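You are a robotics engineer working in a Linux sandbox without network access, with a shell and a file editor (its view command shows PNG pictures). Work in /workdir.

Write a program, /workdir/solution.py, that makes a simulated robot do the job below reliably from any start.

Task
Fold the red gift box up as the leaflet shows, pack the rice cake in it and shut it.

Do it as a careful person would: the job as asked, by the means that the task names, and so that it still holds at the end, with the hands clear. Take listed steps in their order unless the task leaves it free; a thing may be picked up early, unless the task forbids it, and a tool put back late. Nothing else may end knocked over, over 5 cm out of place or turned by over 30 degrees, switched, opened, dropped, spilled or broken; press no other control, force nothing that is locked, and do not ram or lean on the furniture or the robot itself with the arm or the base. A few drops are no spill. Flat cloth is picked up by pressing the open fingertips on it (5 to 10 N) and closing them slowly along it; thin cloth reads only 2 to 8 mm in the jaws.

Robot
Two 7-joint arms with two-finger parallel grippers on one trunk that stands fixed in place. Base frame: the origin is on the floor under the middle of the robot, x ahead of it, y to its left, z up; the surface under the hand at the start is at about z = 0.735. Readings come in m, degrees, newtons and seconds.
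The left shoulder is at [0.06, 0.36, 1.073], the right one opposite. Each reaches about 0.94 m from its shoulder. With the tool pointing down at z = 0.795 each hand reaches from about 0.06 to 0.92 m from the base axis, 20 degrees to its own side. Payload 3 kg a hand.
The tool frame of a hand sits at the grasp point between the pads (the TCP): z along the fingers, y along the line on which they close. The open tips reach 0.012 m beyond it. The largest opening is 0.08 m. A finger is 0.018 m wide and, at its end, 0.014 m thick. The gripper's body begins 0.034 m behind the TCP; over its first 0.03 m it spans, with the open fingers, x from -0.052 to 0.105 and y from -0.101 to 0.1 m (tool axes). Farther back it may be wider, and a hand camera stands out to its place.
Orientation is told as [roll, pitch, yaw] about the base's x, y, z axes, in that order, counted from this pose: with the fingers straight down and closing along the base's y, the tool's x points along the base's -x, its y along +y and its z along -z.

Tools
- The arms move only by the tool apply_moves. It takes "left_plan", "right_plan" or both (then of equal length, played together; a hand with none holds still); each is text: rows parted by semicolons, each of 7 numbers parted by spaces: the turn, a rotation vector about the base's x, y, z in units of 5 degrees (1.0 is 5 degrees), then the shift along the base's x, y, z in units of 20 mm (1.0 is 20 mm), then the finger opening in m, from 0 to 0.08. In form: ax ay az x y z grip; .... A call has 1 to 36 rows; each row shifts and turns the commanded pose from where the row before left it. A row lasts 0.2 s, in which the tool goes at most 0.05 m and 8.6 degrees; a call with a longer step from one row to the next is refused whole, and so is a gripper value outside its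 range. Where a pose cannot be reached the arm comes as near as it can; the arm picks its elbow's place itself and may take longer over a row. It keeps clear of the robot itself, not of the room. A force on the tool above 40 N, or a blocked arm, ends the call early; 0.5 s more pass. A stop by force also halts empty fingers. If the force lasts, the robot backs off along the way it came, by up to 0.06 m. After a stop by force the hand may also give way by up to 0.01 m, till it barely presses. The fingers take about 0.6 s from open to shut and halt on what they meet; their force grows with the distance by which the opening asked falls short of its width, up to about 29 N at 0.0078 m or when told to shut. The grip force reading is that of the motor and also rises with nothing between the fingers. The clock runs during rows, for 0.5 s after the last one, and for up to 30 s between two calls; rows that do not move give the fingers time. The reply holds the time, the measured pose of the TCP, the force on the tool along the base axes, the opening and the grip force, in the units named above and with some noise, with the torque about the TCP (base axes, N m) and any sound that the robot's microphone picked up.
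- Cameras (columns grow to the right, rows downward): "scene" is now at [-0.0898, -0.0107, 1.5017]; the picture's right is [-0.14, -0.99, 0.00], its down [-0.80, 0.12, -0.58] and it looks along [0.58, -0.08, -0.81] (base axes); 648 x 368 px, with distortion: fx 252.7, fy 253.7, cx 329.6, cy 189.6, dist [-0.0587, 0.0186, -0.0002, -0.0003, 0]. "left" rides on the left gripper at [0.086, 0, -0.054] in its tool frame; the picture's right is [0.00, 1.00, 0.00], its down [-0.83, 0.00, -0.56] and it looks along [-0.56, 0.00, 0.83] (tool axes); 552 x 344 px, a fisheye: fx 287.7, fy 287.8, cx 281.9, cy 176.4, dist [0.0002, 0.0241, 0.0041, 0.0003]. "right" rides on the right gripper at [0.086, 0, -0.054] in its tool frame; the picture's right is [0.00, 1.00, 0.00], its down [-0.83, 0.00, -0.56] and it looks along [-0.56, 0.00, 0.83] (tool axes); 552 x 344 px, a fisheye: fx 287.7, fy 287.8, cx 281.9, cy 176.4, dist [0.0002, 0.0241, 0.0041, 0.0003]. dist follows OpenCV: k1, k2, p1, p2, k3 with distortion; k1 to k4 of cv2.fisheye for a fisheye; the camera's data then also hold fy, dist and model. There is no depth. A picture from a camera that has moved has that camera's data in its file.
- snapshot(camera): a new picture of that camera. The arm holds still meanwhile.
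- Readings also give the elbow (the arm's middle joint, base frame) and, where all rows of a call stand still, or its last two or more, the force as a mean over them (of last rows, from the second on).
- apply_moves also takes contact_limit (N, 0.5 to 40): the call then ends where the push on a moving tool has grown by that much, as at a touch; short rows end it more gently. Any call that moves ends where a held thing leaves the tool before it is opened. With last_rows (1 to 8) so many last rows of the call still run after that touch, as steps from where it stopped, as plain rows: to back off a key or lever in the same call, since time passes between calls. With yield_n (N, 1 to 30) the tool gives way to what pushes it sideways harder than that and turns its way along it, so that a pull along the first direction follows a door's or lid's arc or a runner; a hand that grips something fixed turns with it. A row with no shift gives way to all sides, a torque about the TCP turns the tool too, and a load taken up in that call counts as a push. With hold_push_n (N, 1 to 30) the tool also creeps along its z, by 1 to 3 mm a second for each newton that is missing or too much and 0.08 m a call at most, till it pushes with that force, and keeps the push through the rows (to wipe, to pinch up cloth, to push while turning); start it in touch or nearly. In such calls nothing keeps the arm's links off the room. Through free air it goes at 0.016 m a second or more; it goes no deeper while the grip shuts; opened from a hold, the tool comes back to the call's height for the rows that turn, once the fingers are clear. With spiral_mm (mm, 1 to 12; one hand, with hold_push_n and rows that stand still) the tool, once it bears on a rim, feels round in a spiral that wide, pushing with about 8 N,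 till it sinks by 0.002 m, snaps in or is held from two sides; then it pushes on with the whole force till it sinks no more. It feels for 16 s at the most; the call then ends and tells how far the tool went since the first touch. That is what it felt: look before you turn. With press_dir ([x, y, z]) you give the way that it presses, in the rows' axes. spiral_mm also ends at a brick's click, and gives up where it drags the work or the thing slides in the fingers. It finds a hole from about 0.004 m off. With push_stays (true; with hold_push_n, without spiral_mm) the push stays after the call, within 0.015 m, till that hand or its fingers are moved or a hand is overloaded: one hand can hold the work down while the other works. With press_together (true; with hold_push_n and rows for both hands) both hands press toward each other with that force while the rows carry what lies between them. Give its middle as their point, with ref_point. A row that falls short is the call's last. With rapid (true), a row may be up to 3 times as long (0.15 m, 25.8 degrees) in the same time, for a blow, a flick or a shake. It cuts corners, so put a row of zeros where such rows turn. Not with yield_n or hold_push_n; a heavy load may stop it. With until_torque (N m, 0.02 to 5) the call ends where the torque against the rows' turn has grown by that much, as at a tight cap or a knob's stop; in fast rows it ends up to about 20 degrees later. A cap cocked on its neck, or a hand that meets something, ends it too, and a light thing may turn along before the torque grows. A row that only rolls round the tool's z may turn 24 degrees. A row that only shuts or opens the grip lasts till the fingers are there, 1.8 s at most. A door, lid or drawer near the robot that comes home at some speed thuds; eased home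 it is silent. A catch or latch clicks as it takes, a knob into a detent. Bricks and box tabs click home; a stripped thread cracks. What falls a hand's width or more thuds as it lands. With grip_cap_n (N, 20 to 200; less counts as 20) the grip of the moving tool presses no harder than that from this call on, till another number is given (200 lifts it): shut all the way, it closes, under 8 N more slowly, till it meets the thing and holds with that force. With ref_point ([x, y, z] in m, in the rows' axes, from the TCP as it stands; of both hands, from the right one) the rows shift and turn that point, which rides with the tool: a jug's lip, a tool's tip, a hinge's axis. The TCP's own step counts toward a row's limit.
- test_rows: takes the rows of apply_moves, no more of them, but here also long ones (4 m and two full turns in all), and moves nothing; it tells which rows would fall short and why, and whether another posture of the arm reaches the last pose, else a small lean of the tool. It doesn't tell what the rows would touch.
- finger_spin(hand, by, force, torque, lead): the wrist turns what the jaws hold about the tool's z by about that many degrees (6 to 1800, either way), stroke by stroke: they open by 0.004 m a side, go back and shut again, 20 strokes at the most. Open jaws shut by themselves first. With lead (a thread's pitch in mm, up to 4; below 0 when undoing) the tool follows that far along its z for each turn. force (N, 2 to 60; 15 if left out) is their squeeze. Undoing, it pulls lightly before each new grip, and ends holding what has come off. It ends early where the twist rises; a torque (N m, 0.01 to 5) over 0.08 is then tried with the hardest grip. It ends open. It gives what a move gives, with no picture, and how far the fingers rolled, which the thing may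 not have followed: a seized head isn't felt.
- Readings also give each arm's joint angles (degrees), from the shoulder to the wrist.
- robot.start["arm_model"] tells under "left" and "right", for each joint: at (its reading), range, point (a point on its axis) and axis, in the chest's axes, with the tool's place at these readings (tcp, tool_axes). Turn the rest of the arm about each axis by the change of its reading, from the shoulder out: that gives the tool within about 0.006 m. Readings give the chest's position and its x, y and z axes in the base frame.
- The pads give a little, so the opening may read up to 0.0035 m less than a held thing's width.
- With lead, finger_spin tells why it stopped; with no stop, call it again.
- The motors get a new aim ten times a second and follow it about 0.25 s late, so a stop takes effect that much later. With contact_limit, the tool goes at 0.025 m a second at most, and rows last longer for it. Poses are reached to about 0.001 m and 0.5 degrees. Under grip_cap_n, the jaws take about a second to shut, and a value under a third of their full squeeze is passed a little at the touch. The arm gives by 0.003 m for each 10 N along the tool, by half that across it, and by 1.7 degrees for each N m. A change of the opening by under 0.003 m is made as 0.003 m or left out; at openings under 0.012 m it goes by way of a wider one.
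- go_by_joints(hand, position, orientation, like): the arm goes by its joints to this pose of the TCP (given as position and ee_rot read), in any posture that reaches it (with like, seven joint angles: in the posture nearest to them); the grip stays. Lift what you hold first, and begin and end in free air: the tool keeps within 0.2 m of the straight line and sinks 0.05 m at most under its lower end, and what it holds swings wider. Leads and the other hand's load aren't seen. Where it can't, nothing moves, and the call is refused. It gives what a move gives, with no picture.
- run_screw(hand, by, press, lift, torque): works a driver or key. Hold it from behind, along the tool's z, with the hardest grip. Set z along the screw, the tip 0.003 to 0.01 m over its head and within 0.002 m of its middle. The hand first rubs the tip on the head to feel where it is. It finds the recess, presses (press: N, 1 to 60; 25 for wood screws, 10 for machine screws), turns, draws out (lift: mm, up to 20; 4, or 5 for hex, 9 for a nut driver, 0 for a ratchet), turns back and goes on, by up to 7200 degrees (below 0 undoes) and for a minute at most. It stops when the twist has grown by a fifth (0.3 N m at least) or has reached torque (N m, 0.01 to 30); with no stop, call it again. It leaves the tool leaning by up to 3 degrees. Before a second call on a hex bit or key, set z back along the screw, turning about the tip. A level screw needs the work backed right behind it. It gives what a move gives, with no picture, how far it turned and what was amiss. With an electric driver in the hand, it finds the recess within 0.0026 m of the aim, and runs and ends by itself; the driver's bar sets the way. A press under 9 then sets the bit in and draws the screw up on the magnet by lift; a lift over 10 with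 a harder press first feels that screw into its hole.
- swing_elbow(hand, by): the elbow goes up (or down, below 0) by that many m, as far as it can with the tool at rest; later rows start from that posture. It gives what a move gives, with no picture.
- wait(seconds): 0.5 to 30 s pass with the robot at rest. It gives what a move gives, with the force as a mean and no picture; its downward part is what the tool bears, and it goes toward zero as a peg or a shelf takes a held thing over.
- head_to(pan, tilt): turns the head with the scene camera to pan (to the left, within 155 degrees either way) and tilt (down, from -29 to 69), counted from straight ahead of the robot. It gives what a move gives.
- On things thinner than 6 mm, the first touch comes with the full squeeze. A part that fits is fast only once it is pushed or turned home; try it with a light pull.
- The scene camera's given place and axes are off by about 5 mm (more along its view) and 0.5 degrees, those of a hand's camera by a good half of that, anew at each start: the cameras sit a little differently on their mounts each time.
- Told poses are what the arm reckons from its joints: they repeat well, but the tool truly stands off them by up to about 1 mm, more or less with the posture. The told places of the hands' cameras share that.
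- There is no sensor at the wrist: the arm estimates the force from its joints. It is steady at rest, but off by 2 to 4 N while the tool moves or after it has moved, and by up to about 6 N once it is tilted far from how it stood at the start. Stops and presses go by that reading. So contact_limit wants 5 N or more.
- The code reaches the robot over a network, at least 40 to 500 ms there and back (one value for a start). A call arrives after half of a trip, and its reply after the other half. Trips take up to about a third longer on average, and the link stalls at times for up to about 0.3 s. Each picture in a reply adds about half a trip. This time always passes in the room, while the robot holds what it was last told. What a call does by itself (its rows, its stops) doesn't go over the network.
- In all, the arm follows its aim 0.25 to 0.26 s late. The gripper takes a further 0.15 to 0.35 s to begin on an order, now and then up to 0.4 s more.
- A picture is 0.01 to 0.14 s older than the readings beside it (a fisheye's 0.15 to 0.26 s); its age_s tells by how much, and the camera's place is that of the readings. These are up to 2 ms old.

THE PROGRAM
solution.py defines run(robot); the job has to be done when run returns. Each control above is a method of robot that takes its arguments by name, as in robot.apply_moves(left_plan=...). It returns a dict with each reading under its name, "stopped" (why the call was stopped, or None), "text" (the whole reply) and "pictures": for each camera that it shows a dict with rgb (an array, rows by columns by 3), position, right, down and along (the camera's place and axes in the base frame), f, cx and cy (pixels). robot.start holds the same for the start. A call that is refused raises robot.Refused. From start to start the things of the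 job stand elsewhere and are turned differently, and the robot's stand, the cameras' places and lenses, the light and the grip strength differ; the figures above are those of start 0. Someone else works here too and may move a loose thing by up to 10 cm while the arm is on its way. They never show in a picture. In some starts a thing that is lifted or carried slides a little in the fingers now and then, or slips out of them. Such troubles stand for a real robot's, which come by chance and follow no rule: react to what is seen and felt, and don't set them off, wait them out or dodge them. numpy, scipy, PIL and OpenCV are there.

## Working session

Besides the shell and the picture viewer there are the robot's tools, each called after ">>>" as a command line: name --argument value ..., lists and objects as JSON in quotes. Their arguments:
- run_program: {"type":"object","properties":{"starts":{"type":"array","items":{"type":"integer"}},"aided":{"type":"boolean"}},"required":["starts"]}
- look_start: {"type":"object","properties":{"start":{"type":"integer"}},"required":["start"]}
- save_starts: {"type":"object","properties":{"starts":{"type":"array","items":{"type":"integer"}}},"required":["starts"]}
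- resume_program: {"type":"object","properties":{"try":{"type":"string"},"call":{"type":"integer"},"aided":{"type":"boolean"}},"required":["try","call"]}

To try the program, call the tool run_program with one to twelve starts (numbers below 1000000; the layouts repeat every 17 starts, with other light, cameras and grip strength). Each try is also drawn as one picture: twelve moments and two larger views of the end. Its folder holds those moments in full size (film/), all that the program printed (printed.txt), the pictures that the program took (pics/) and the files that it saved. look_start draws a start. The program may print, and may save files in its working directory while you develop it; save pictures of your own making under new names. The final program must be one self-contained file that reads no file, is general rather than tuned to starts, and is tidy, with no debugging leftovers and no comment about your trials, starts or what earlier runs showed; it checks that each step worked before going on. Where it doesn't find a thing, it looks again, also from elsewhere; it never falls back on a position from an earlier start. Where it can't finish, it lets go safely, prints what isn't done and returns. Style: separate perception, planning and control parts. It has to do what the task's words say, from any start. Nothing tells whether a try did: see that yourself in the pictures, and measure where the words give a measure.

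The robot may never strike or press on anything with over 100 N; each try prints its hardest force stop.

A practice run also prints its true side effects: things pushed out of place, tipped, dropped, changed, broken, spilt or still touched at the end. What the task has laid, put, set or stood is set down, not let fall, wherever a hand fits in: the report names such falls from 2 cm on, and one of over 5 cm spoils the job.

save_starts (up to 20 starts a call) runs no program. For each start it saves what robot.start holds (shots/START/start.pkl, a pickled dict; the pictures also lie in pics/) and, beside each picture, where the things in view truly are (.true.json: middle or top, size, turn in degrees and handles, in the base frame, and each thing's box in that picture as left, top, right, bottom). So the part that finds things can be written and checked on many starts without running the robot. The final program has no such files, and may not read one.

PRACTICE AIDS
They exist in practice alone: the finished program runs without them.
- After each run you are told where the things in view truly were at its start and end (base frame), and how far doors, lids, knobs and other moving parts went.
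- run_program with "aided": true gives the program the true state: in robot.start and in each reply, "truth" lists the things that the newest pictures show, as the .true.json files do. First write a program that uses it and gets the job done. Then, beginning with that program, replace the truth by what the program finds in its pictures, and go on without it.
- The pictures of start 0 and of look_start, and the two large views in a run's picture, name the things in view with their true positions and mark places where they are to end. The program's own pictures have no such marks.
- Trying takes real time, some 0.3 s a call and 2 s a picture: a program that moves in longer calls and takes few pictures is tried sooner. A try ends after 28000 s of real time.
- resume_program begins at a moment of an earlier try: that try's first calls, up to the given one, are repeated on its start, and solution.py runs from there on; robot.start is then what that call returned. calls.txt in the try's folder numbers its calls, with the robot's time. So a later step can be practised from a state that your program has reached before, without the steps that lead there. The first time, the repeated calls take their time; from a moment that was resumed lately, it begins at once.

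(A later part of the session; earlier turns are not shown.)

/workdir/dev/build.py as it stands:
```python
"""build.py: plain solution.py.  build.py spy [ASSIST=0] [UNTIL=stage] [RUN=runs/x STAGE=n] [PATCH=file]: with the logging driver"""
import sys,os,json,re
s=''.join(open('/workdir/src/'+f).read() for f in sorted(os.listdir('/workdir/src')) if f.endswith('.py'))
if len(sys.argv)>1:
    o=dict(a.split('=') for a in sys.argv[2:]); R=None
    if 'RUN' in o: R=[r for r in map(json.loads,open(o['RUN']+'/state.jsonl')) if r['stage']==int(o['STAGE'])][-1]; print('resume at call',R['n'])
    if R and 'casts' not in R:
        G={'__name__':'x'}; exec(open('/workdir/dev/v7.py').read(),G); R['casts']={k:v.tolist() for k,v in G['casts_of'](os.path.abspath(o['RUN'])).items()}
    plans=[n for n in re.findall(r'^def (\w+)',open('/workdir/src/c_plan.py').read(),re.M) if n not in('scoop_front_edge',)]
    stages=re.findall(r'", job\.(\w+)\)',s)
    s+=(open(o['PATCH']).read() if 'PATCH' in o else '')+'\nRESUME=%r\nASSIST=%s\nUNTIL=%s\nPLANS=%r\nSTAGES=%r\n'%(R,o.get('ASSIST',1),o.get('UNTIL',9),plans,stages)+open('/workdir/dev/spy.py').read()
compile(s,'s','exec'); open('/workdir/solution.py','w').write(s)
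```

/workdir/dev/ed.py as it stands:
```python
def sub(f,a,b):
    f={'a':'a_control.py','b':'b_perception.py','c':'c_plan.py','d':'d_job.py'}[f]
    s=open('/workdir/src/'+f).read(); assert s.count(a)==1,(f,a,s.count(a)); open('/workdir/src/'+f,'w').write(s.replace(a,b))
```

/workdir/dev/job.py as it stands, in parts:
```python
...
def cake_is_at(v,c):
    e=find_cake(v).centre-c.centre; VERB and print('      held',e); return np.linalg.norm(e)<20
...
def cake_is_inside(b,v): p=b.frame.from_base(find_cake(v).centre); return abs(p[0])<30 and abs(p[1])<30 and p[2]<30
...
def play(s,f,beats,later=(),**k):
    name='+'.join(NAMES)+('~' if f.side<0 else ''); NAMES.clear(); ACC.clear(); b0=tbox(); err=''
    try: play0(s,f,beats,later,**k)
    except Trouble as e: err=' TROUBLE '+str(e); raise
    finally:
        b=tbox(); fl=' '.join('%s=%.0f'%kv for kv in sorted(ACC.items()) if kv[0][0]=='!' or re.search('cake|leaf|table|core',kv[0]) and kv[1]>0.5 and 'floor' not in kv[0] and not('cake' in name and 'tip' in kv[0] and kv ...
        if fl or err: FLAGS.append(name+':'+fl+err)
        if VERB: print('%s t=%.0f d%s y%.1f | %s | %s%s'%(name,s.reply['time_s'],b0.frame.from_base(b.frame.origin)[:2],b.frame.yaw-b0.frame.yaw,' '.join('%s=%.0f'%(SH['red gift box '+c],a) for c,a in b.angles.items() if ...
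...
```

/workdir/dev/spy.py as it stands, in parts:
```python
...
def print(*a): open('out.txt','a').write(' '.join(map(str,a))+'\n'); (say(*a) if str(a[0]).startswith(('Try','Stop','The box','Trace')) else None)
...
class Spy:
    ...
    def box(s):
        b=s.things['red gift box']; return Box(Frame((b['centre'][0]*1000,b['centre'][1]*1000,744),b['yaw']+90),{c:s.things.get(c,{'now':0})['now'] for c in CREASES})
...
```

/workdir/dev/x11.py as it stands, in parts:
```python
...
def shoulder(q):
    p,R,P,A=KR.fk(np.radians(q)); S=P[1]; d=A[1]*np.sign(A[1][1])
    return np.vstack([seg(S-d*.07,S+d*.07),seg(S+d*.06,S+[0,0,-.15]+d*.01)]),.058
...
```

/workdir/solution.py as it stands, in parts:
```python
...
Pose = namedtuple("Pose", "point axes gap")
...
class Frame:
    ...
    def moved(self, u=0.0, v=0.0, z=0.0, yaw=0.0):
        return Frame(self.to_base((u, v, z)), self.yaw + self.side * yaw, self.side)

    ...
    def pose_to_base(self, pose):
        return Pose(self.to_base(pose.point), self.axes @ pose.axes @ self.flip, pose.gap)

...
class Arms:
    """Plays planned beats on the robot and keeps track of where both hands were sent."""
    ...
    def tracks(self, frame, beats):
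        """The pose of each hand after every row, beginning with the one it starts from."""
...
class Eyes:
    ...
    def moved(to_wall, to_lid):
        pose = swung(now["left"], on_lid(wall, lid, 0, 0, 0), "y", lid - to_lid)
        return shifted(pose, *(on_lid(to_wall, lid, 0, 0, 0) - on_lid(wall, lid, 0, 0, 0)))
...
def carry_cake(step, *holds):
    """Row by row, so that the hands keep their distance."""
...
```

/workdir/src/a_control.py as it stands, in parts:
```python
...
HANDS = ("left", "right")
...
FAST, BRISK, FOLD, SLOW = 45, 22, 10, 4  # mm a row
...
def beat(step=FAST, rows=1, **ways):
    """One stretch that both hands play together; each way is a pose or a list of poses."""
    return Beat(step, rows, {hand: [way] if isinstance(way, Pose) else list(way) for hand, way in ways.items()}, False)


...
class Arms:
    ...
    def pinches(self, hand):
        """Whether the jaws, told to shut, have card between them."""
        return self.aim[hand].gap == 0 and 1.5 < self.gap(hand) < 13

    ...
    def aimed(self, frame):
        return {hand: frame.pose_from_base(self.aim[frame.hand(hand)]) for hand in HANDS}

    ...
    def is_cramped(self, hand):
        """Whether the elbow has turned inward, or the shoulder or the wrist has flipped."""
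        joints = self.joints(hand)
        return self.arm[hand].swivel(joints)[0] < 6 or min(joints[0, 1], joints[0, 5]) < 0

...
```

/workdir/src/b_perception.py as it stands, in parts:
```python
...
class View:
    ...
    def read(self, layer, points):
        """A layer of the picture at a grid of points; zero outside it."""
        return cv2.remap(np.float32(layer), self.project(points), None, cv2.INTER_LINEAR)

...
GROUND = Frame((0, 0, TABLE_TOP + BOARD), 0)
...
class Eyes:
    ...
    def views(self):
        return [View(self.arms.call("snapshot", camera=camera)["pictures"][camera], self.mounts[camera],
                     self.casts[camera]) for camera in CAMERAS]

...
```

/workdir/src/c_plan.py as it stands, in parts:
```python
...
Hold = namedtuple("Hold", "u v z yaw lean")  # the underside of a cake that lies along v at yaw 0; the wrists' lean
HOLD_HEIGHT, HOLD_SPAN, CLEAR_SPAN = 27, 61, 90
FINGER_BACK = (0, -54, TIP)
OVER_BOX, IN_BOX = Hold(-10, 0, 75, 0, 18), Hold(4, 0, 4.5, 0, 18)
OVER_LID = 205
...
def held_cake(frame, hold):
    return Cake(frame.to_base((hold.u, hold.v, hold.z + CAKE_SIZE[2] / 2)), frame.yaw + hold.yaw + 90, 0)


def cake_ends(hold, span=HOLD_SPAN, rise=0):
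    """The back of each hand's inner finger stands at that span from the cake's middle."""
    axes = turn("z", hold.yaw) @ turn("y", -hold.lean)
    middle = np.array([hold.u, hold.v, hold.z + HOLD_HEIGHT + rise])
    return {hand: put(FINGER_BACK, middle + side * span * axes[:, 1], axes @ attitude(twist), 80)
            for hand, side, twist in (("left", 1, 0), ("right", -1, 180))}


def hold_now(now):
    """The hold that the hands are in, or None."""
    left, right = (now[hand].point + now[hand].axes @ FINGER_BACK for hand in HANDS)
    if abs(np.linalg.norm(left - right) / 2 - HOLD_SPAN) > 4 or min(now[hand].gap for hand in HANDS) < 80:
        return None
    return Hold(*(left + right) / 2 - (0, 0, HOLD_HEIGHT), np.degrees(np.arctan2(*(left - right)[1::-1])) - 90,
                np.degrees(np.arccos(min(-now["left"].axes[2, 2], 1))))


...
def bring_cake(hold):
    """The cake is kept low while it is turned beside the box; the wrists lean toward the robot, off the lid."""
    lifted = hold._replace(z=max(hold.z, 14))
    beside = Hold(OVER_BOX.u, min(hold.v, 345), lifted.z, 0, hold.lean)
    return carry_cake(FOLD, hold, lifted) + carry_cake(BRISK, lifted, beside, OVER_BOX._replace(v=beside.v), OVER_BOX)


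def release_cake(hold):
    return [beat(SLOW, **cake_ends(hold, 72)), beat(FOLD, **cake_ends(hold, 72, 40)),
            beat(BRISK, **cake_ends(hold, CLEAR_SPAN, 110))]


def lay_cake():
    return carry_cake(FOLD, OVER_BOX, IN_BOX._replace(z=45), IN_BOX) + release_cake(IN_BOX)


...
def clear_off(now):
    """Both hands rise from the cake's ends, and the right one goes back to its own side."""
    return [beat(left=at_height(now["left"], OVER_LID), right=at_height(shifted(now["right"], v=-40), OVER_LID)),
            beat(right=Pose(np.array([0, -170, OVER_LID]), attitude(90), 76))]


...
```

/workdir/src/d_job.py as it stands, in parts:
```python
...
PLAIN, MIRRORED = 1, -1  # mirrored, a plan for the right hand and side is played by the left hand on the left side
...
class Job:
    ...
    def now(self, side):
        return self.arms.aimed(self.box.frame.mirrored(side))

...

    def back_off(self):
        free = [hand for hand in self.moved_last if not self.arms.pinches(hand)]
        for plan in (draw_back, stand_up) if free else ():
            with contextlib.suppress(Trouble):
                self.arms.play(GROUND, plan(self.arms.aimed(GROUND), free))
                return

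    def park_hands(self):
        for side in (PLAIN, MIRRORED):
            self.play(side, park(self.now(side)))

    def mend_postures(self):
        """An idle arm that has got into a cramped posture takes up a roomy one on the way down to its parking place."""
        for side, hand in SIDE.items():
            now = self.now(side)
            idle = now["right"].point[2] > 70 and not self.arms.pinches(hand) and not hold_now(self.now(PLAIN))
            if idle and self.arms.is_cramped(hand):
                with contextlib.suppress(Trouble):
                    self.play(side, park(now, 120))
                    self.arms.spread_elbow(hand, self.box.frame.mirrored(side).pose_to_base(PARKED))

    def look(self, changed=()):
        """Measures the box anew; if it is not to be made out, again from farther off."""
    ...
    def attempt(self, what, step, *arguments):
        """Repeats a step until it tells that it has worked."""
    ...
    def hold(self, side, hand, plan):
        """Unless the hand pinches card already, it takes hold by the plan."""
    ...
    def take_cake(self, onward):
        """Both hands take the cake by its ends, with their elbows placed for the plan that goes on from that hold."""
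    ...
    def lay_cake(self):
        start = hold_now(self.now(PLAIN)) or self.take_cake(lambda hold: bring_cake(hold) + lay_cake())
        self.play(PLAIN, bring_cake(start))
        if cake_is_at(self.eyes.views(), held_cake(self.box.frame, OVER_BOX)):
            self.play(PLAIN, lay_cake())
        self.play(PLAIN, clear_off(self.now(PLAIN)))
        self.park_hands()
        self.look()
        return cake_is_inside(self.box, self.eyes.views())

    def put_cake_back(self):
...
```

```bash
cd /workdir && export OMP_NUM_THREADS=1 OPENBLAS_NUM_THREADS=1 && python3 - <<'E'
exec(open('/workdir/dev/ed.py').read())
sub('c','OVER_BOX, IN_BOX = Hold(-10, 0, 75, 0, 18), Hold(4, 0, 4.5, 0, 18)','OVER_BOX, IN_BOX = Hold(-10, 0, 75, 0, 26), Hold(4, 0, 4.5, 0, 18)')
sub('c','''def release_cake(hold):
    return [beat(SLOW, **cake_ends(hold, 72)), beat(FOLD, **cake_ends(hold, 72, 40)),
            beat(BRISK, **cake_ends(hold, CLEAR_SPAN, 110))]
''','''def release_cake(hold):
    """The wrists come upright while they are low; higher up, the right one would pass too close to its shoulder."""
    level = hold._replace(lean=0)
    return [beat(SLOW, **cake_ends(hold, 72)), beat(FOLD, **cake_ends(hold, 72, 40)),
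            beat(FOLD, **cake_ends(level, 78, 48)), beat(BRISK, **cake_ends(level, CLEAR_SPAN, 110))]
''')
sub('c','''    if abs(np.linalg.norm(left - right) / 2 - HOLD_SPAN) > 4 or min(now[hand].gap for hand in HANDS) < 80:''',
'''    if not -12 < np.linalg.norm(left - right) / 2 - HOLD_SPAN < 4 or min(now[hand].gap for hand in HANDS) < 80:''')
sub('d','''    def back_off(self):
        free = [hand for hand in self.moved_last if not self.arms.pinches(hand)]
''','''    def is_idle(self, hand):
        return not self.arms.pinches(hand) and not hold_now(self.arms.aimed(GROUND))

    def back_off(self):
        free = list(filter(self.is_idle, self.moved_last))
''')
sub('d','''            idle = now["right"].point[2] > 70 and not self.arms.pinches(hand) and not hold_now(self.now(PLAIN))
            if idle and self.arms.is_cramped(hand):''','''            if now["right"].point[2] > 70 and self.is_idle(hand) and self.arms.is_cramped(hand):''')
sub('d','''        start = hold_now(self.now(PLAIN)) or self.take_cake(lambda hold: bring_cake(hold) + lay_cake())
        self.play(PLAIN, bring_cake(start))
        if cake_is_at(self.eyes.views(), held_cake(self.box.frame, OVER_BOX)):
            self.play(PLAIN, lay_cake())
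        self.play(PLAIN, clear_off(self.now(PLAIN)))
        self.park_hands()
        self.look()
        return cake_is_inside(self.box, self.eyes.views())
''','''        if not hold_now(self.now(PLAIN)):
            self.take_cake(lambda hold: bring_cake(hold) + lay_cake())
        self.attempt("lower the rice cake into the box", self.lower_cake)
        self.look()
        return cake_is_inside(self.box, self.eyes.views())

    def lower_cake(self):
        """Goes on from wherever the hands hold the cake, and ends with both of them parked."""
        start = hold_now(self.now(PLAIN))
        if start:
            self.play(PLAIN, bring_cake(start))
            if cake_is_at(self.eyes.views(), held_cake(self.box.frame, OVER_BOX)):
                self.play(PLAIN, lay_cake())
        self.play(PLAIN, clear_off(self.now(PLAIN)))
        self.park_hands()
        return True
''')
E
python3 dev/build.py; sed -n '/^def park/,/^def push_lid_back/p' src/c_plan.py
(NOISE=1 timeout 550 python3 dev/job.py -v 731 > /tmp/j731b.txt 2>&1 & NOISE=1 timeout 550 python3 dev/job.py -v 729 > /tmp/j729b.txt 2>&1; wait); for s in 731 729; do for t in "" b; do echo "-- $s$t"; grep "bring_cake\|lay_cake\|clear_off\|==\|Trying" /tmp/j$s$t.txt | sed 's/^\(.\{0,40\}\)[^|]*|[^|]*|/\1 |/' | cut -c1-260 | tail -6; done; done
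```

```text
def park(now, higher=0):
    return [beat(right=[at_height(now["right"], max(now["right"].point[2], 150)), shifted(PARKED, z=higher)])]


def push_lid_back(now, wall):
-- 731
clear_off t=55 d[0. 0.] y0.0  | 
take_cake_ends+carry_cake+carry_cake+bri | 
carry_cake+carry_cake+bring_cake t=320 d | Ltip-/core=8 Rtip-/core=8
carry_cake+release_cake+lay_cake t=325 d | Ltip-/core=7 Rtip-/core=8 cake/floor=9
clear_off t=329 d[-0.  0.] y-0.0  | 
== 731 t=428 [ 458. -156.] F=87 B=88 Lid=93 T=86 [':Ltip+/core=1 Ltip-/core=5', 'carry_cake+release_cake+lay_cake:B/cake=6']
-- 731b
clear_off t=55 d[0. 0.] y0.0  | 
take_cake_ends+carry_cake+carry_cake+bri | 
carry_cake+carry_cake+bring_cake t=320 d | Ltip-/core=8 Rtip-/core=8
carry_cake+release_cake+lay_cake t=326 d | Ltip-/core=8 Rtip-/core=8 cake/floor=8
clear_off t=329 d[-0.  0.] y-0.0  | 
== 731 t=430 [ 458. -156.] F=87 B=88 Lid=93 T=86 [':Ltip+/core=1 Ltip-/core=5', 'carry_cake+release_cake+lay_cake:B/cake=3', 'set_lid~:B/cake=1']
-- 729
take_cake_ends+carry_cake+carry_cake+bri | 
carry_cake+carry_cake+bring_cake t=286 d | Ltip-/core=8 Rtip-/core=8
carry_cake+release_cake+lay_cake t=291 d | Ltip-/core=7 Rtip-/core=8 cake/floor=10
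clear_off t=295 d[-0.  0.] y-0.0  | 
== 729 t=394 [ 438. -201.] F=87 B=88 Lid=92 T=86 [':Ltip+/core=6 Ltip-/core=6', 'carry_cake+release_cake+lay_cake:B/cake=3', 'set_lid~:B/cake=2', 'fold_wing:B/cake=2']
-- 729b
take_cake_ends+carry_cake+carry_cake+bri | HSl=1
carry_cake+carry_cake+bring_cake t=288 d | Ltip-/core=8 Rtip-/core=8
carry_cake+release_cake+lay_cake t=294 d | Ltip-/core=8 Rtip-/core=7 cake/floor=10
clear_off t=297 d[-0.  0.] y-0.0  | 
== 729 t=398 [ 439. -202.] F=87 B=88 Lid=92 T=86 [':Ltip+/core=6 Ltip-/core=6', 'carry_cake+release_cake+lay_cake:B/cake=1', 'leave_side~:!q2l=1']
```

```bash
cd /workdir && grep -n "'HS\|\"HS\|HS" dev/model.py | head -3 | cut -c1-220; python3 dev/build.py && cat >> solution.py <<'E'


def run(robot):
    arms = Arms(robot); hand = "right"; start = arms.aim[hand]
    def test(way): return robot.test_rows(right_plan=";".join(map(row_text, way, way[1:])))["text"]
    def old_release(hold):
        return [beat(SLOW, **cake_ends(hold, 72)), beat(FOLD, **cake_ends(hold, 72, 40)), beat(BRISK, **cake_ends(hold, CLEAR_SPAN, 110))]
    for x, y, yaw in ((438, -215, -4), (440, -263, -2), (430, -260, -5), (420, -250, -5), (410, -250, -5), (430, -170, -4), (455, -260, 0)):
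        frame = GROUND.moved(x, y, yaw=yaw); res = []
        for name, over, release in (("old", OVER_BOX._replace(lean=18), old_release), ("new", OVER_BOX, release_cake)):
            first = over._replace(v=200)
            end = release(IN_BOX)[-1].ways
            pieces = [(cake_ends(first), carry_cake(FOLD, first, over)),
                      (cake_ends(over), carry_cake(6, over, IN_BOX._replace(z=45), IN_BOX)),
                      (cake_ends(IN_BOX), release(IN_BOX)),
                      ({h: end[h][-1] for h in HANDS}, clear_off({h: end[h][-1] for h in HANDS}))]
            r = []
            for begin, beats in pieces:
                arms.aim = {h: frame.pose_to_base(begin[h]) for h in HANDS}
                track = arms.tracks(frame, beats)[hand]
                a = Pose(start.point + (70, 0, 0), start.axes, 80)
                way = [start, a, track[0]._replace(point=track[0].point + (70, 0, 0))] + track[:33]
                m = re.search(r"short: row (\d+)[^(]*\(row \d+: ([^;]*)", test(way))
                r.append("ok" if not m else "row%d:%s" % (int(m[1]) - 3, m[2][-14:]))
            res.append((name, r))
        print((x, y, yaw), res)
E
python3 -c "compile(open('/workdir/solution.py').read(),'s','exec')"
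```

```text
210:        s.q[hand]=q; s.track(); s.advance(0.1); s.d.time+=1.4; s.log['HS'+hand[0]]=1
```

>>> resume_program --try "102_start731" --call 182

```text
start 731: the program ran to its end; ended at 384 s after 56 calls; force stops 0; side effects: gift roll is still touched; picture: runs/109_start731/film.png
truly, at the start (base frame, m): red gift box middle [0.386, -0.192, 0.745], turned -89.0 degrees; rice cake middle [0.488, 0.082, 0.765], turned -3.0 degrees; red gift box inside top [0.39, -0.192, 0.747], turned -89.0 degrees; red gift box right inner wall middle [0.389, -0.384, 0.745], turned to -0.0 degrees (shut 90.0, open 0.0); red gift box right back ear middle [0.462, -0.305, 0.745], turned to 0.0 degrees (shut 90.0, open 0.0); red gift box right lid wing middle [0.538, -0.297, 0.745], turned to 0.0 degrees (shut 90.0, open 0.0); red gift box right wall top middle [0.389, -0.352, 0.745], turned to -0.0 degrees (shut 90.0, open 0.0); red gift box right outer wall middle [0.388, -0.32, 0.745], turned to 0.0 degrees (shut 90.0, open 0.0); red gift box left lid wing middle [0.534, -0.08, 0.745], turned to 0.0 degrees (shut 90.0, open 0.0); red gift box left back ear middle [0.458, -0.075, 0.745], turned to 0.0 degrees (shut 90.0, open 0.0); red gift box left inner wall middle [0.382, 0.001, 0.745], turned to -0.0 degrees (shut 90.0, open 0.0); red gift box right front ear middle [0.314, -0.308, 0.745], turned to -0.0 degrees (shut 90.0, open 0.0); red gift box left wall top middle [0.383, -0.031, 0.745], turned to -0.0 degrees (shut 90.0, open 0.0); gift box leaflet middle [0.749, -0.185, 0.877], turned -89.0 degrees; red gift box lid middle [0.536, -0.189, 0.745], turned to -0.0 degrees (shut 90.0, open 0.0); red gift box left outer wall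 middle [0.383, -0.064, 0.745], turned to 0.0 degrees (shut 90.0, open 0.0)
truly, at the end (base frame, m): red gift box middle [0.421, -0.432, 0.782], turned -76.0 degrees; rice cake middle [0.43, -0.157, 0.841], turned 90.0 degrees; red gift box inside top [0.424, -0.431, 0.78], turned -76.0 degrees; red gift box left wall top middle [0.442, -0.327, 0.819], turned to 84.6 degrees (shut 90.0, open 0.0); red gift box left front ear middle [0.397, -0.339, 0.837], turned to 88.7 degrees (shut 90.0, open 0.0); red gift box left outer wall middle [0.419, -0.33, 0.8], turned to 88.8 degrees (shut 90.0, open 0.0); red gift box left inner wall middle [0.422, -0.337, 0.801], turned to 94.7 degrees (shut 90.0, open 0.0); red gift box left back ear middle [0.451, -0.326, 0.767], turned to 88.7 degrees (shut 90.0, open 0.0); red gift box left lid wing middle [0.522, -0.294, 0.749], turned to 0.9 degrees (shut 90.0, open 0.0); red gift box front wall middle [0.403, -0.436, 0.846], turned to 59.4 degrees (shut 90.0, open 0.0); red gift box back wall middle [0.477, -0.417, 0.747], turned to 55.2 degrees (shut 90.0, open 0.0); gift box work board middle [0.571, -0.188, 0.739], turned -89.0 degrees; red gift box lid middle [0.549, -0.399, 0.748], turned to -4.6 degrees (shut 90.0, open 0.0); red gift box tuck flap middle [0.618, -0.382, 0.746], turned to -1.0 degrees (shut 90.0, open 0.0); red gift box right back ear middle [0.5, -0.518, 0.765], turned to 64.3 degrees (shut 90.0, open 0.0); red gift box right front ear middle [0.43, -0.548, 0.844], turned to -0.7 degrees (shut 90.0, open 0.0)
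truly, parts that move: red gift box right inner wall turns from 90 (shut) to 0 (open) degrees: -0 at the start, -0.5 to -0 on the way, -0.5 at the end; red gift box right back ear turns from 90 (shut) to 0 (open) degrees: 0 at the start, 0 to 64.3 on the way, 64.3 at the end; red gift box right lid wing turns from 90 (shut) to 0 (open) degrees: 0 at the start, 0 to 0.2 on the way, 0.2 at the end; red gift box right wall top turns from 90 (shut) to 0 (open) degrees: -0 at the start, -0 to -0 on the way, -0 at the end; red gift box right outer wall turns from 90 (shut) to 0 (open) degrees: 0 at the start, 0 to 0 on the way, 0 at the end; red gift box left lid wing turns from 90 (shut) to 0 (open) degrees: 0 at the start, 0 to 0.9 on the way, 0.9 at the end; red gift box left back ear turns from 90 (shut) to 0 (open) degrees: 0 at the start, 0 to 88.7 on the way, 88.7 at the end; red gift box left inner wall turns from 90 (shut) to 0 (open) degrees: -0 at the start, -0 to 94.7 on the way, 94.7 at the end
(438, -215, -4) [('old', ['row0: the other arm', "row0:e robot's body", 'row10:m this posture', "row0:e robot's body"]), ('new', ['row-1: the other arm', 'ok', 'ok', 'ok'])]
(440, -263, -2) [('old', ["row15:e robot's body", "row0:e robot's body", "row10:e robot's body", "row0:e robot's body"]), ('new', ['ok', 'ok', 'ok', 'ok'])]
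(430, -260, -5) [('old', ["row10:e robot's body", "row0:e robot's body", 'row9:m this posture', "row0:e robot's body"]), ('new', ['ok', 'ok', 'ok', 'ok'])]
(420, -250, -5) [('old', ["row9:e robot's body", "row0:e robot's body", 'ok', "row0:e robot's body"]), ('new', ['ok', 'ok', 'ok', 'ok'])]
(410, -250, -5) [('old', ["row6:e robot's body", "row0:e robot's body", 'ok', "row0:e robot's body"]), ('new', ['row21: the shoulder)', 'ok', 'ok', 'ok'])]
(430, -170, -4) [('old', ['row-1: the other arm', "row0:e robot's body", "row9:e robot's body", "row0:e robot's body"]), ('new', ['row-1: the other arm', 'ok', 'ok', 'ok'])]
(455, -260, 0) [('old', ['ok', 'ok', 'ok', 'ok']), ('new', ['ok', 'ok', 'ok', 'ok'])]
```

```bash
cd /workdir && python3 dev/build.py && awk 'length>120' solution.py | wc -l; rm -rf dev/src_bak11; cp -r src dev/src_bak11; cp solution.py dev/solution_v11.py
```

```text
0
```

>>> run_program --starts '[738,739,740,741,742,743,744,745,746,747,748,749]'

```text
start 738: the program ran to its end; ended at 483 s after 277 calls; force stops 0; side effects: none; picture: runs/110_start738/film.png
truly, at the start (base frame, m): red gift box middle [0.617, -0.108, 0.745], turned -43.0 degrees; rice cake middle [0.569, 0.121, 0.765], turned 51.0 degrees; red gift box inside top [0.62, -0.105, 0.747], turned -43.0 degrees; gift box leaflet middle [0.866, 0.158, 0.877], turned -43.0 degrees; red gift box left lid wing middle [0.641, 0.076, 0.745], turned to 0.0 degrees (shut 90.0, open 0.0); red gift box front wall middle [0.565, -0.163, 0.745], turned to 0.0 degrees (shut 90.0, open 0.0); red gift box right front ear middle [0.65, -0.241, 0.745], turned to -0.0 degrees (shut 90.0, open 0.0); red gift box left back ear middle [0.584, 0.025, 0.745], turned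 to 0.0 degrees (shut 90.0, open 0.0); red gift box tuck flap middle [0.768, 0.054, 0.745], turned to -0.0 degrees (shut 90.0, open 0.0); red gift box left front ear middle [0.482, -0.083, 0.745], turned to -0.0 degrees (shut 90.0, open 0.0); gift box work board middle [0.744, 0.027, 0.739], turned -43.0 degrees; red gift box lid middle [0.72, 0.002, 0.745], turned to -0.0 degrees (shut 90.0, open 0.0); red gift box right outer wall middle [0.71, -0.195, 0.745], turned to 0.0 degrees (shut 90.0, open 0.0); red gift box left inner wall middle [0.476, 0.024, 0.745], turned to -0.0 degrees (shut 90.0, open 0.0); red gift box right wall top middle [0.734, -0.218, 0.745], turned to -0.0 degrees (shut 90.0, open 0.0); red gift box left wall top middle [0.5, 0.002, 0.745], turned to -0.0 degrees (shut 90.0, open 0.0)
truly, at the end (base frame, m): red gift box left wall top middle [0.552, 0.054, 0.805], turned to 84.1 degrees (shut 90.0, open 0.0); red gift box right wall top middle [0.536, -0.136, 0.805], turned to 84.6 degrees (shut 90.0, open 0.0); red gift box left outer wall middle [0.553, 0.057, 0.775], turned to 89.5 degrees (shut 90.0, open 0.0); red gift box right outer wall middle [0.536, -0.139, 0.775], turned to 89.5 degrees (shut 90.0, open 0.0); red gift box left inner wall middle [0.552, 0.05, 0.776], turned to 95.2 degrees (shut 90.0, open 0.0); red gift box right inner wall middle [0.536, -0.132, 0.776], turned to 94.7 degrees (shut 90.0, open 0.0); red gift box lid middle [0.545, -0.041, 0.803], turned to 91.5 degrees (shut 90.0, open 0.0); red gift box front wall middle [0.498, -0.037, 0.775], turned to 89.5 degrees (shut 90.0, open 0.0); gift box work board middle [0.744, 0.027, 0.739], turned -43.0 degrees; gift box leaflet middle [0.866, 0.157, 0.877],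 turned -43.0 degrees
truly, parts that move: red gift box left lid wing turns from 90 (shut) to 0 (open) degrees: 0 at the start, 0 to 118.8 on the way, 88.9 at the end; red gift box front wall turns from 90 (shut) to 0 (open) degrees: 0 at the start, -0.8 to 89.8 on the way, 89.5 at the end; red gift box right front ear turns from 90 (shut) to 0 (open) degrees: -0 at the start, -0 to 89.8 on the way, 89.4 at the end; red gift box left back ear turns from 90 (shut) to 0 (open) degrees: 0 at the start, 0 to 90.4 on the way, 89.4 at the end; red gift box tuck flap turns from 90 (shut) to 0 (open) degrees: -0 at the start, -1.5 to 126.2 on the way, 88 at the end; red gift box left front ear turns from 90 (shut) to 0 (open) degrees: -0 at the start, -0 to 90.4 on the way, 89.4 at the end; red gift box lid turns from 90 (shut) to 0 (open) degrees: -0 at the start, -51.5 to 91.5 on the way, 91.5 at the end; red gift box right outer wall turns from 90 (shut) to 0 (open) degrees: 0 at the start, 0 to 90.4 on the way, 89.5 at the end
The box is folded, packed and shut.

start 739: the program ran to its end; ended at 450 s after 234 calls; force stops 0; side effects: none; picture: runs/110_start739/film.png
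truly, at the start (base frame, m): red gift box middle [0.432, -0.186, 0.745], turned -93.0 degrees; rice cake middle [0.484, 0.213, 0.756], turned 18.0 degrees; red gift box inside top [0.436, -0.186, 0.747], turned -93.0 degrees; red gift box right back ear middle [0.499, -0.305, 0.745], turned to 0.0 degrees (shut 90.0, open 0.0); red gift box right lid wing middle [0.575, -0.303, 0.745], turned to 0.0 degrees (shut 90.0, open 0.0); red gift box left inner wall middle [0.444, 0.007, 0.745], turned to -0.0 degrees (shut 90.0, open 0.0); red gift box back wall middle [0.508, -0.19, 0.745], turned to -0.0 degrees (shut 90.0, open 0.0); red gift box right outer wall middle [0.424, -0.314, 0.745], turned to 0.0 degrees (shut 90.0, open 0.0); red gift box lid middle [0.582, -0.195, 0.745], turned to -0.0 degrees (shut 90.0, open 0.0); red gift box left wall top middle [0.442, -0.025, 0.745], turned to -0.0 degrees (shut 90.0, open 0.0); red gift box right wall top middle [0.422, -0.346, 0.745], turned to -0.0 degrees (shut 90.0, open 0.0); red gift box right inner wall middle [0.42, -0.378, 0.745], turned to -0.0 degrees (shut 90.0, open 0.0); red gift box left outer wall middle [0.44, -0.058, 0.745], turned to 0.0 degrees (shut 90.0, open 0.0); gift box work board middle [0.617, -0.197, 0.739], turned -93.0 degrees; red gift box left back ear middle [0.513, -0.076, 0.745], turned to 0.0 degrees (shut 90.0, open 0.0); red gift box tuck flap middle [0.653, -0.199, 0.745], turned to -0.0 degrees (shut 90.0, open 0.0)
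truly, at the end (base frame, m): red gift box right wall top middle [0.463, -0.294, 0.805], turned to 85.3 degrees (shut 90.0, open 0.0); red gift box left wall top middle [0.466, -0.104, 0.805], turned to 86.9 degrees (shut 90.0, open 0.0); red gift box right outer wall middle [0.463, -0.297, 0.775], turned to 89.5 degrees (shut 90.0, open 0.0); red gift box left outer wall middle [0.466, -0.1, 0.775], turned to 89.5 degrees (shut 90.0, open 0.0); red gift box right inner wall middle [0.463, -0.29, 0.776], turned to 94.0 degrees (shut 90.0, open 0.0); red gift box left inner wall middle [0.466, -0.107, 0.776], turned to 92.4 degrees (shut 90.0, open 0.0); red gift box lid middle [0.465, -0.199, 0.803], turned to 91.5 degrees (shut 90.0, open 0.0); red gift box front wall middle [0.418, -0.198, 0.775], turned to 89.6 degrees (shut 90.0, open 0.0); gift box work board middle [0.617, -0.197, 0.739], turned -93.0 degrees; gift box leaflet middle [0.795, -0.208, 0.877], turned -93.0 degrees
truly, parts that move: red gift box right back ear turns from 90 (shut) to 0 (open) degrees: 0 at the start, -0.1 to 89.8 on the way, 89.4 at the end; red gift box right lid wing turns from 90 (shut) to 0 (open) degrees: 0 at the start, -0.6 to 102.9 on the way, 88.9 at the end; red gift box left inner wall turns from 90 (shut) to 0 (open) degrees: -0 at the start, -0 to 109.7 on the way, 92.4 at the end; red gift box back wall turns from 90 (shut) to 0 (open) degrees: -0 at the start, -0 to 97.7 on the way, 89.8 at the end; red gift box right outer wall turns from 90 (shut) to 0 (open) degrees: 0 at the start, 0 to 90.4 on the way, 89.5 at the end; red gift box lid turns from 90 (shut) to 0 (open) degrees: -0 at the start, -51.6 to 91.5 on the way, 91.5 at the end; red gift box left wall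 top turns from 90 (shut) to 0 (open) degrees: -0 at the start, -0.3 to 98.3 on the way, 86.9 at the end; red gift box right wall top turns from 90 (shut) to 0 (open) degrees: -0 at the start, -0 to 91.9 on the way, 85.3 at the end
The box is folded, packed and shut.

start 740: the program ran to its end; ended at 501 s after 254 calls; force stops 0; side effects: none; picture: runs/110_start740/film.png
truly, at the start (base frame, m): red gift box middle [0.431, -0.131, 0.745], turned -91.0 degrees; rice cake middle [0.556, 0.11, 0.765], turned 127.0 degrees; red gift box inside top [0.435, -0.131, 0.747], turned -91.0 degrees; red gift box right back ear middle [0.504, -0.247, 0.745], turned to 0.0 degrees (shut 90.0, open 0.0); red gift box right outer wall middle [0.429, -0.259, 0.745], turned to 0.0 degrees (shut 90.0, open 0.0); red gift box right wall top middle [0.429, -0.292, 0.745], turned to -0.0 degrees (shut 90.0, open 0.0); red gift box right lid wing middle [0.579, -0.242, 0.745], turned to 0.0 degrees (shut 90.0, open 0.0); red gift box right inner wall middle [0.428, -0.324, 0.745], turned to -0.0 degrees (shut 90.0, open 0.0); red gift box back wall middle [0.507, -0.132, 0.745], turned to -0.0 degrees (shut 90.0, open 0.0); red gift box right front ear middle [0.355, -0.245, 0.745], turned to -0.0 degrees (shut 90.0, open 0.0); red gift box left inner wall middle [0.435, 0.062, 0.745], turned to -0.0 degrees (shut 90.0, open 0.0); red gift box lid middle [0.582, -0.134, 0.745], turned to -0.0 degrees (shut 90.0, open 0.0); red gift box left wall top middle [0.434, 0.03, 0.745], turned to -0.0 degrees (shut 90.0, open 0.0); red gift box front wall middle [0.356, -0.13, 0.745], turned to 0.0 degrees (shut 90.0, open 0.0); gift box work board middle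 [0.616, -0.134, 0.739], turned -91.0 degrees; red gift box left outer wall middle [0.434, -0.003, 0.745], turned to 0.0 degrees (shut 90.0, open 0.0)
truly, at the end (base frame, m): red gift box right wall top middle [0.447, -0.261, 0.805], turned to 88.4 degrees (shut 90.0, open 0.0); red gift box left wall top middle [0.451, -0.07, 0.805], turned to 84.6 degrees (shut 90.0, open 0.0); red gift box right outer wall middle [0.447, -0.264, 0.775], turned to 89.5 degrees (shut 90.0, open 0.0); red gift box left outer wall middle [0.451, -0.067, 0.775], turned to 89.5 degrees (shut 90.0, open 0.0); red gift box right inner wall middle [0.447, -0.257, 0.776], turned to 90.9 degrees (shut 90.0, open 0.0); red gift box left inner wall middle [0.451, -0.074, 0.776], turned to 94.6 degrees (shut 90.0, open 0.0); red gift box lid middle [0.45, -0.165, 0.803], turned to 91.5 degrees (shut 90.0, open 0.0); red gift box front wall middle [0.402, -0.164, 0.775], turned to 89.6 degrees (shut 90.0, open 0.0); gift box work board middle [0.617, -0.134, 0.739], turned -91.0 degrees; gift box leaflet middle [0.795, -0.137, 0.877], turned -91.0 degrees
truly, parts that move: red gift box right back ear turns from 90 (shut) to 0 (open) degrees: 0 at the start, -0.1 to 90 on the way, 89.4 at the end; red gift box right outer wall turns from 90 (shut) to 0 (open) degrees: 0 at the start, 0 to 90.4 on the way, 89.5 at the end; red gift box right wall top turns from 90 (shut) to 0 (open) degrees: -0 at the start, -0 to 92.4 on the way, 88.4 at the end; red gift box right lid wing turns from 90 (shut) to 0 (open) degrees: 0 at the start, -1.1 to 105.4 on the way, 88.9 at the end; red gift box right inner wall turns from 90 (shut) to 0 (open) degrees: -0 at the start, -0 to 109.3 on the way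, 90.9 at the end; red gift box back wall turns from 90 (shut) to 0 (open) degrees: -0 at the start, -0 to 97.2 on the way, 89.6 at the end; red gift box right front ear turns from 90 (shut) to 0 (open) degrees: -0 at the start, -0 to 90 on the way, 89.4 at the end; red gift box left inner wall turns from 90 (shut) to 0 (open) degrees: -0 at the start, -0 to 109.1 on the way, 94.6 at the end
The box is folded, packed and shut.

start 741: the program ran to its end; ended at 546 s after 258 calls; force stops 0; side effects: none; picture: runs/110_start741/film.png
truly, at the start (base frame, m): red gift box middle [0.385, -0.126, 0.745], turned -89.0 degrees; rice cake middle [0.511, 0.109, 0.765], turned -166.0 degrees; red gift box inside top [0.389, -0.126, 0.747], turned -89.0 degrees; red gift box right lid wing middle [0.538, -0.231, 0.745], turned to 0.0 degrees (shut 90.0, open 0.0); red gift box right back ear middle [0.462, -0.239, 0.745], turned to 0.0 degrees (shut 90.0, open 0.0); red gift box right inner wall middle [0.39, -0.319, 0.745], turned to -0.0 degrees (shut 90.0, open 0.0); red gift box right wall top middle [0.389, -0.287, 0.745], turned to -0.0 degrees (shut 90.0, open 0.0); red gift box right outer wall middle [0.388, -0.254, 0.745], turned to 0.0 degrees (shut 90.0, open 0.0); red gift box lid middle [0.535, -0.122, 0.745], turned to -0.0 degrees (shut 90.0, open 0.0); red gift box back wall middle [0.461, -0.124, 0.745], turned to -0.0 degrees (shut 90.0, open 0.0); gift box work board middle [0.57, -0.122, 0.739], turned -89.0 degrees; red gift box tuck flap middle [0.606, -0.121, 0.745], turned to -0.0 degrees (shut 90.0, open 0.0); red gift box right front ear middle [0.313, -0.243, 0.745], turned to -0.0 degrees (shut 90.0, open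 0.0); gift box leaflet middle [0.748, -0.117, 0.877], turned -89.0 degrees; red gift box front wall middle [0.309, -0.128, 0.745], turned to 0.0 degrees (shut 90.0, open 0.0); red gift box left lid wing middle [0.532, -0.014, 0.745], turned to 0.0 degrees (shut 90.0, open 0.0)
truly, at the end (base frame, m): red gift box right wall top middle [0.47, -0.291, 0.805], turned to 86.8 degrees (shut 90.0, open 0.0); red gift box left wall top middle [0.469, -0.1, 0.805], turned to 84.4 degrees (shut 90.0, open 0.0); red gift box right outer wall middle [0.47, -0.294, 0.775], turned to 89.5 degrees (shut 90.0, open 0.0); red gift box left outer wall middle [0.469, -0.097, 0.775], turned to 89.5 degrees (shut 90.0, open 0.0); red gift box right inner wall middle [0.47, -0.287, 0.776], turned to 92.5 degrees (shut 90.0, open 0.0); red gift box left inner wall middle [0.469, -0.104, 0.776], turned to 94.9 degrees (shut 90.0, open 0.0); red gift box lid middle [0.471, -0.195, 0.803], turned to 91.5 degrees (shut 90.0, open 0.0); gift box work board middle [0.57, -0.122, 0.739], turned -89.0 degrees; red gift box front wall middle [0.423, -0.195, 0.775], turned to 89.6 degrees (shut 90.0, open 0.0); gift box leaflet middle [0.749, -0.117, 0.877], turned -89.0 degrees
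truly, parts that move: red gift box right lid wing turns from 90 (shut) to 0 (open) degrees: 0 at the start, -0.6 to 108.2 on the way, 88.9 at the end; red gift box right back ear turns from 90 (shut) to 0 (open) degrees: 0 at the start, -0.1 to 89.8 on the way, 89.4 at the end; red gift box right inner wall turns from 90 (shut) to 0 (open) degrees: -0 at the start, -0.5 to 109.8 on the way, 92.5 at the end; red gift box right wall top turns from 90 (shut) to 0 (open) degrees: -0 at the start, -0 to 92.1 on the way, 86.8 at the end; red gift box right outer wall turns from 90 (shut) to 0 (open) degrees: 0 at the start, 0 to 90.4 on the way, 89.5 at the end; red gift box lid turns from 90 (shut) to 0 (open) degrees: -0 at the start, -51.8 to 91.5 on the way, 91.5 at the end; red gift box back wall turns from 90 (shut) to 0 (open) degrees: -0 at the start, -0 to 97 on the way, 89.7 at the end; red gift box tuck flap turns from 90 (shut) to 0 (open) degrees: -0 at the start, -1.5 to 115.9 on the way, 88 at the end
Trying to fold the right double wall: it has not worked yet.
The box is folded, packed and shut.

start 742: the program ran to its end; ended at 493 s after 248 calls; force stops 0; side effects: none; picture: runs/110_start742/film.png
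truly, at the start (base frame, m): red gift box middle [0.421, -0.139, 0.745], turned -89.0 degrees; rice cake middle [0.598, 0.118, 0.765], turned 64.0 degrees; red gift box inside top [0.425, -0.139, 0.747], turned -89.0 degrees; red gift box right back ear middle [0.497, -0.253, 0.745], turned to 0.0 degrees (shut 90.0, open 0.0); red gift box right inner wall middle [0.423, -0.332, 0.745], turned to -0.0 degrees (shut 90.0, open 0.0); red gift box right wall top middle [0.423, -0.3, 0.745], turned to -0.0 degrees (shut 90.0, open 0.0); red gift box right lid wing middle [0.572, -0.245, 0.745], turned to 0.0 degrees (shut 90.0, open 0.0); red gift box right outer wall middle [0.422, -0.267, 0.745], turned to 0.0 degrees (shut 90.0, open 0.0); red gift box right front ear middle [0.348, -0.255, 0.745], turned to -0.0 degrees (shut 90.0, open 0.0); red gift box back wall middle [0.497, -0.138, 0.745], turned to -0.0 degrees (shut 90.0, open 0.0); red gift box lid middle [0.571, -0.137, 0.745], turned to -0.0 degrees (shut 90.0, open 0.0); gift box work board middle [0.606, -0.137, 0.739], turned -89.0 degrees; red gift box tuck flap middle [0.642, -0.136, 0.745], turned to -0.0 degrees (shut 90.0, open 0.0); red gift box left lid wing middle [0.569, -0.029, 0.745], turned to 0.0 degrees (shut 90.0, open 0.0); red gift box front wall middle [0.345, -0.14, 0.745], turned to 0.0 degrees (shut 90.0, open 0.0); red gift box left back ear middle [0.494, -0.023, 0.745], turned to 0.0 degrees (shut 90.0, open 0.0)
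truly, at the end (base frame, m): red gift box left wall top middle [0.465, -0.066, 0.805], turned to 84.5 degrees (shut 90.0, open 0.0); red gift box right wall top middle [0.449, -0.256, 0.804], turned to 89.0 degrees (shut 90.0, open 0.0); red gift box left outer wall middle [0.465, -0.063, 0.775], turned to 89.5 degrees (shut 90.0, open 0.0); red gift box right outer wall middle [0.449, -0.259, 0.775], turned to 89.5 degrees (shut 90.0, open 0.0); red gift box left inner wall middle [0.464, -0.07, 0.776], turned to 94.7 degrees (shut 90.0, open 0.0); red gift box right inner wall middle [0.449, -0.252, 0.776], turned to 90.3 degrees (shut 90.0, open 0.0); red gift box lid middle [0.457, -0.161, 0.803], turned to 91.5 degrees (shut 90.0, open 0.0); red gift box front wall middle [0.41, -0.157, 0.775], turned to 89.6 degrees (shut 90.0, open 0.0); gift box work board middle [0.606, -0.137, 0.739], turned -89.0 degrees; gift box leaflet middle [0.785, -0.134, 0.877], turned -89.0 degrees
truly, parts that move: red gift box right back ear turns from 90 (shut) to 0 (open) degrees: 0 at the start, -0.1 to 89.7 on the way, 89.4 at the end; red gift box right inner wall turns from 90 (shut) to 0 (open) degrees: -0 at the start, -0 to 109 on the way, 90.3 at the end; red gift box right wall top turns from 90 (shut) to 0 (open) degrees: -0 at the start, -0 to 92.3 on the way, 89 at the end; red gift box right lid wing turns from 90 (shut) to 0 (open) degrees: 0 at the start, -0.6 to 108.2 on the way, 88.9 at the end; red gift box right outer wall turns from 90 (shut) to 0 (open) degrees: 0 at the start, 0 to 90.2 on the way, 89.5 at the end; red gift box right front ear turns from 90 (shut) to 0 (open) degrees: -0 at the start, -0 to 89.7 on the way, 89.4 at the end; red gift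 box back wall turns from 90 (shut) to 0 (open) degrees: -0 at the start, -0 to 98.1 on the way, 90.8 at the end; red gift box lid turns from 90 (shut) to 0 (open) degrees: -0 at the start, -51.9 to 91.5 on the way, 91.5 at the end
The box is folded, packed and shut.

start 743: the program ran to its end; ended at 494 s after 232 calls; force stops 0; side effects: none; picture: runs/110_start743/film.png
truly, at the start (base frame, m): red gift box middle [0.437, -0.17, 0.745], turned -88.0 degrees; rice cake middle [0.479, 0.181, 0.756], turned -2.0 degrees; red gift box inside top [0.441, -0.17, 0.747], turned -88.0 degrees; red gift box left lid wing middle [0.583, -0.057, 0.745], turned to 0.0 degrees (shut 90.0, open 0.0); red gift box left back ear middle [0.507, -0.052, 0.745], turned to 0.0 degrees (shut 90.0, open 0.0); red gift box left inner wall middle [0.43, 0.023, 0.745], turned to -0.0 degrees (shut 90.0, open 0.0); red gift box left wall top middle [0.431, -0.009, 0.745], turned to -0.0 degrees (shut 90.0, open 0.0); red gift box right back ear middle [0.515, -0.282, 0.745], turned to 0.0 degrees (shut 90.0, open 0.0); red gift box right lid wing middle [0.59, -0.273, 0.745], turned to 0.0 degrees (shut 90.0, open 0.0); red gift box right inner wall middle [0.443, -0.363, 0.745], turned to -0.0 degrees (shut 90.0, open 0.0); red gift box right wall top middle [0.442, -0.331, 0.745], turned to -0.0 degrees (shut 90.0, open 0.0); red gift box left outer wall middle [0.432, -0.042, 0.745], turned to 0.0 degrees (shut 90.0, open 0.0); red gift box right outer wall middle [0.441, -0.298, 0.745], turned to 0.0 degrees (shut 90.0, open 0.0); gift box leaflet middle [0.8, -0.158, 0.877], turned -88.0 degrees; red gift box tuck flap middle [0.658, -0.162,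 0.745], turned to -0.0 degrees (shut 90.0, open 0.0); red gift box lid middle [0.587, -0.165, 0.745], turned to -0.0 degrees (shut 90.0, open 0.0)
truly, at the end (base frame, m): red gift box left wall top middle [0.468, -0.115, 0.805], turned to 83.3 degrees (shut 90.0, open 0.0); red gift box right wall top middle [0.458, -0.306, 0.805], turned to 85.7 degrees (shut 90.0, open 0.0); red gift box left outer wall middle [0.468, -0.112, 0.775], turned to 89.6 degrees (shut 90.0, open 0.0); red gift box right outer wall middle [0.458, -0.309, 0.775], turned to 89.5 degrees (shut 90.0, open 0.0); red gift box left inner wall middle [0.468, -0.119, 0.777], turned to 95.9 degrees (shut 90.0, open 0.0); red gift box right inner wall middle [0.459, -0.302, 0.776], turned to 93.6 degrees (shut 90.0, open 0.0); red gift box lid middle [0.464, -0.21, 0.803], turned to 91.5 degrees (shut 90.0, open 0.0); red gift box front wall middle [0.416, -0.208, 0.775], turned to 89.4 degrees (shut 90.0, open 0.0); gift box work board middle [0.622, -0.164, 0.739], turned -88.0 degrees; gift box leaflet middle [0.801, -0.158, 0.877], turned -88.0 degrees
truly, parts that move: red gift box left lid wing turns from 90 (shut) to 0 (open) degrees: 0 at the start, 0 to 114.1 on the way, 88.9 at the end; red gift box left back ear turns from 90 (shut) to 0 (open) degrees: 0 at the start, 0 to 93.9 on the way, 89.4 at the end; red gift box left inner wall turns from 90 (shut) to 0 (open) degrees: -0 at the start, -0 to 110 on the way, 95.9 at the end; red gift box left wall top turns from 90 (shut) to 0 (open) degrees: -0 at the start, -0.3 to 98 on the way, 83.3 at the end; red gift box right back ear turns from 90 (shut) to 0 (open) degrees: 0 at the start, -0.2 to 89.9 on the way, 89.4 at the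 end; red gift box right lid wing turns from 90 (shut) to 0 (open) degrees: 0 at the start, -0.5 to 104.3 on the way, 88.9 at the end; red gift box right inner wall turns from 90 (shut) to 0 (open) degrees: -0 at the start, -0 to 110.2 on the way, 93.6 at the end; red gift box right wall top turns from 90 (shut) to 0 (open) degrees: -0 at the start, -0 to 92.1 on the way, 85.7 at the end
The box is folded, packed and shut.

start 744: the program ran to its end; ended at 497 s after 249 calls; force stops 0; side effects: none; picture: runs/110_start744/film.png
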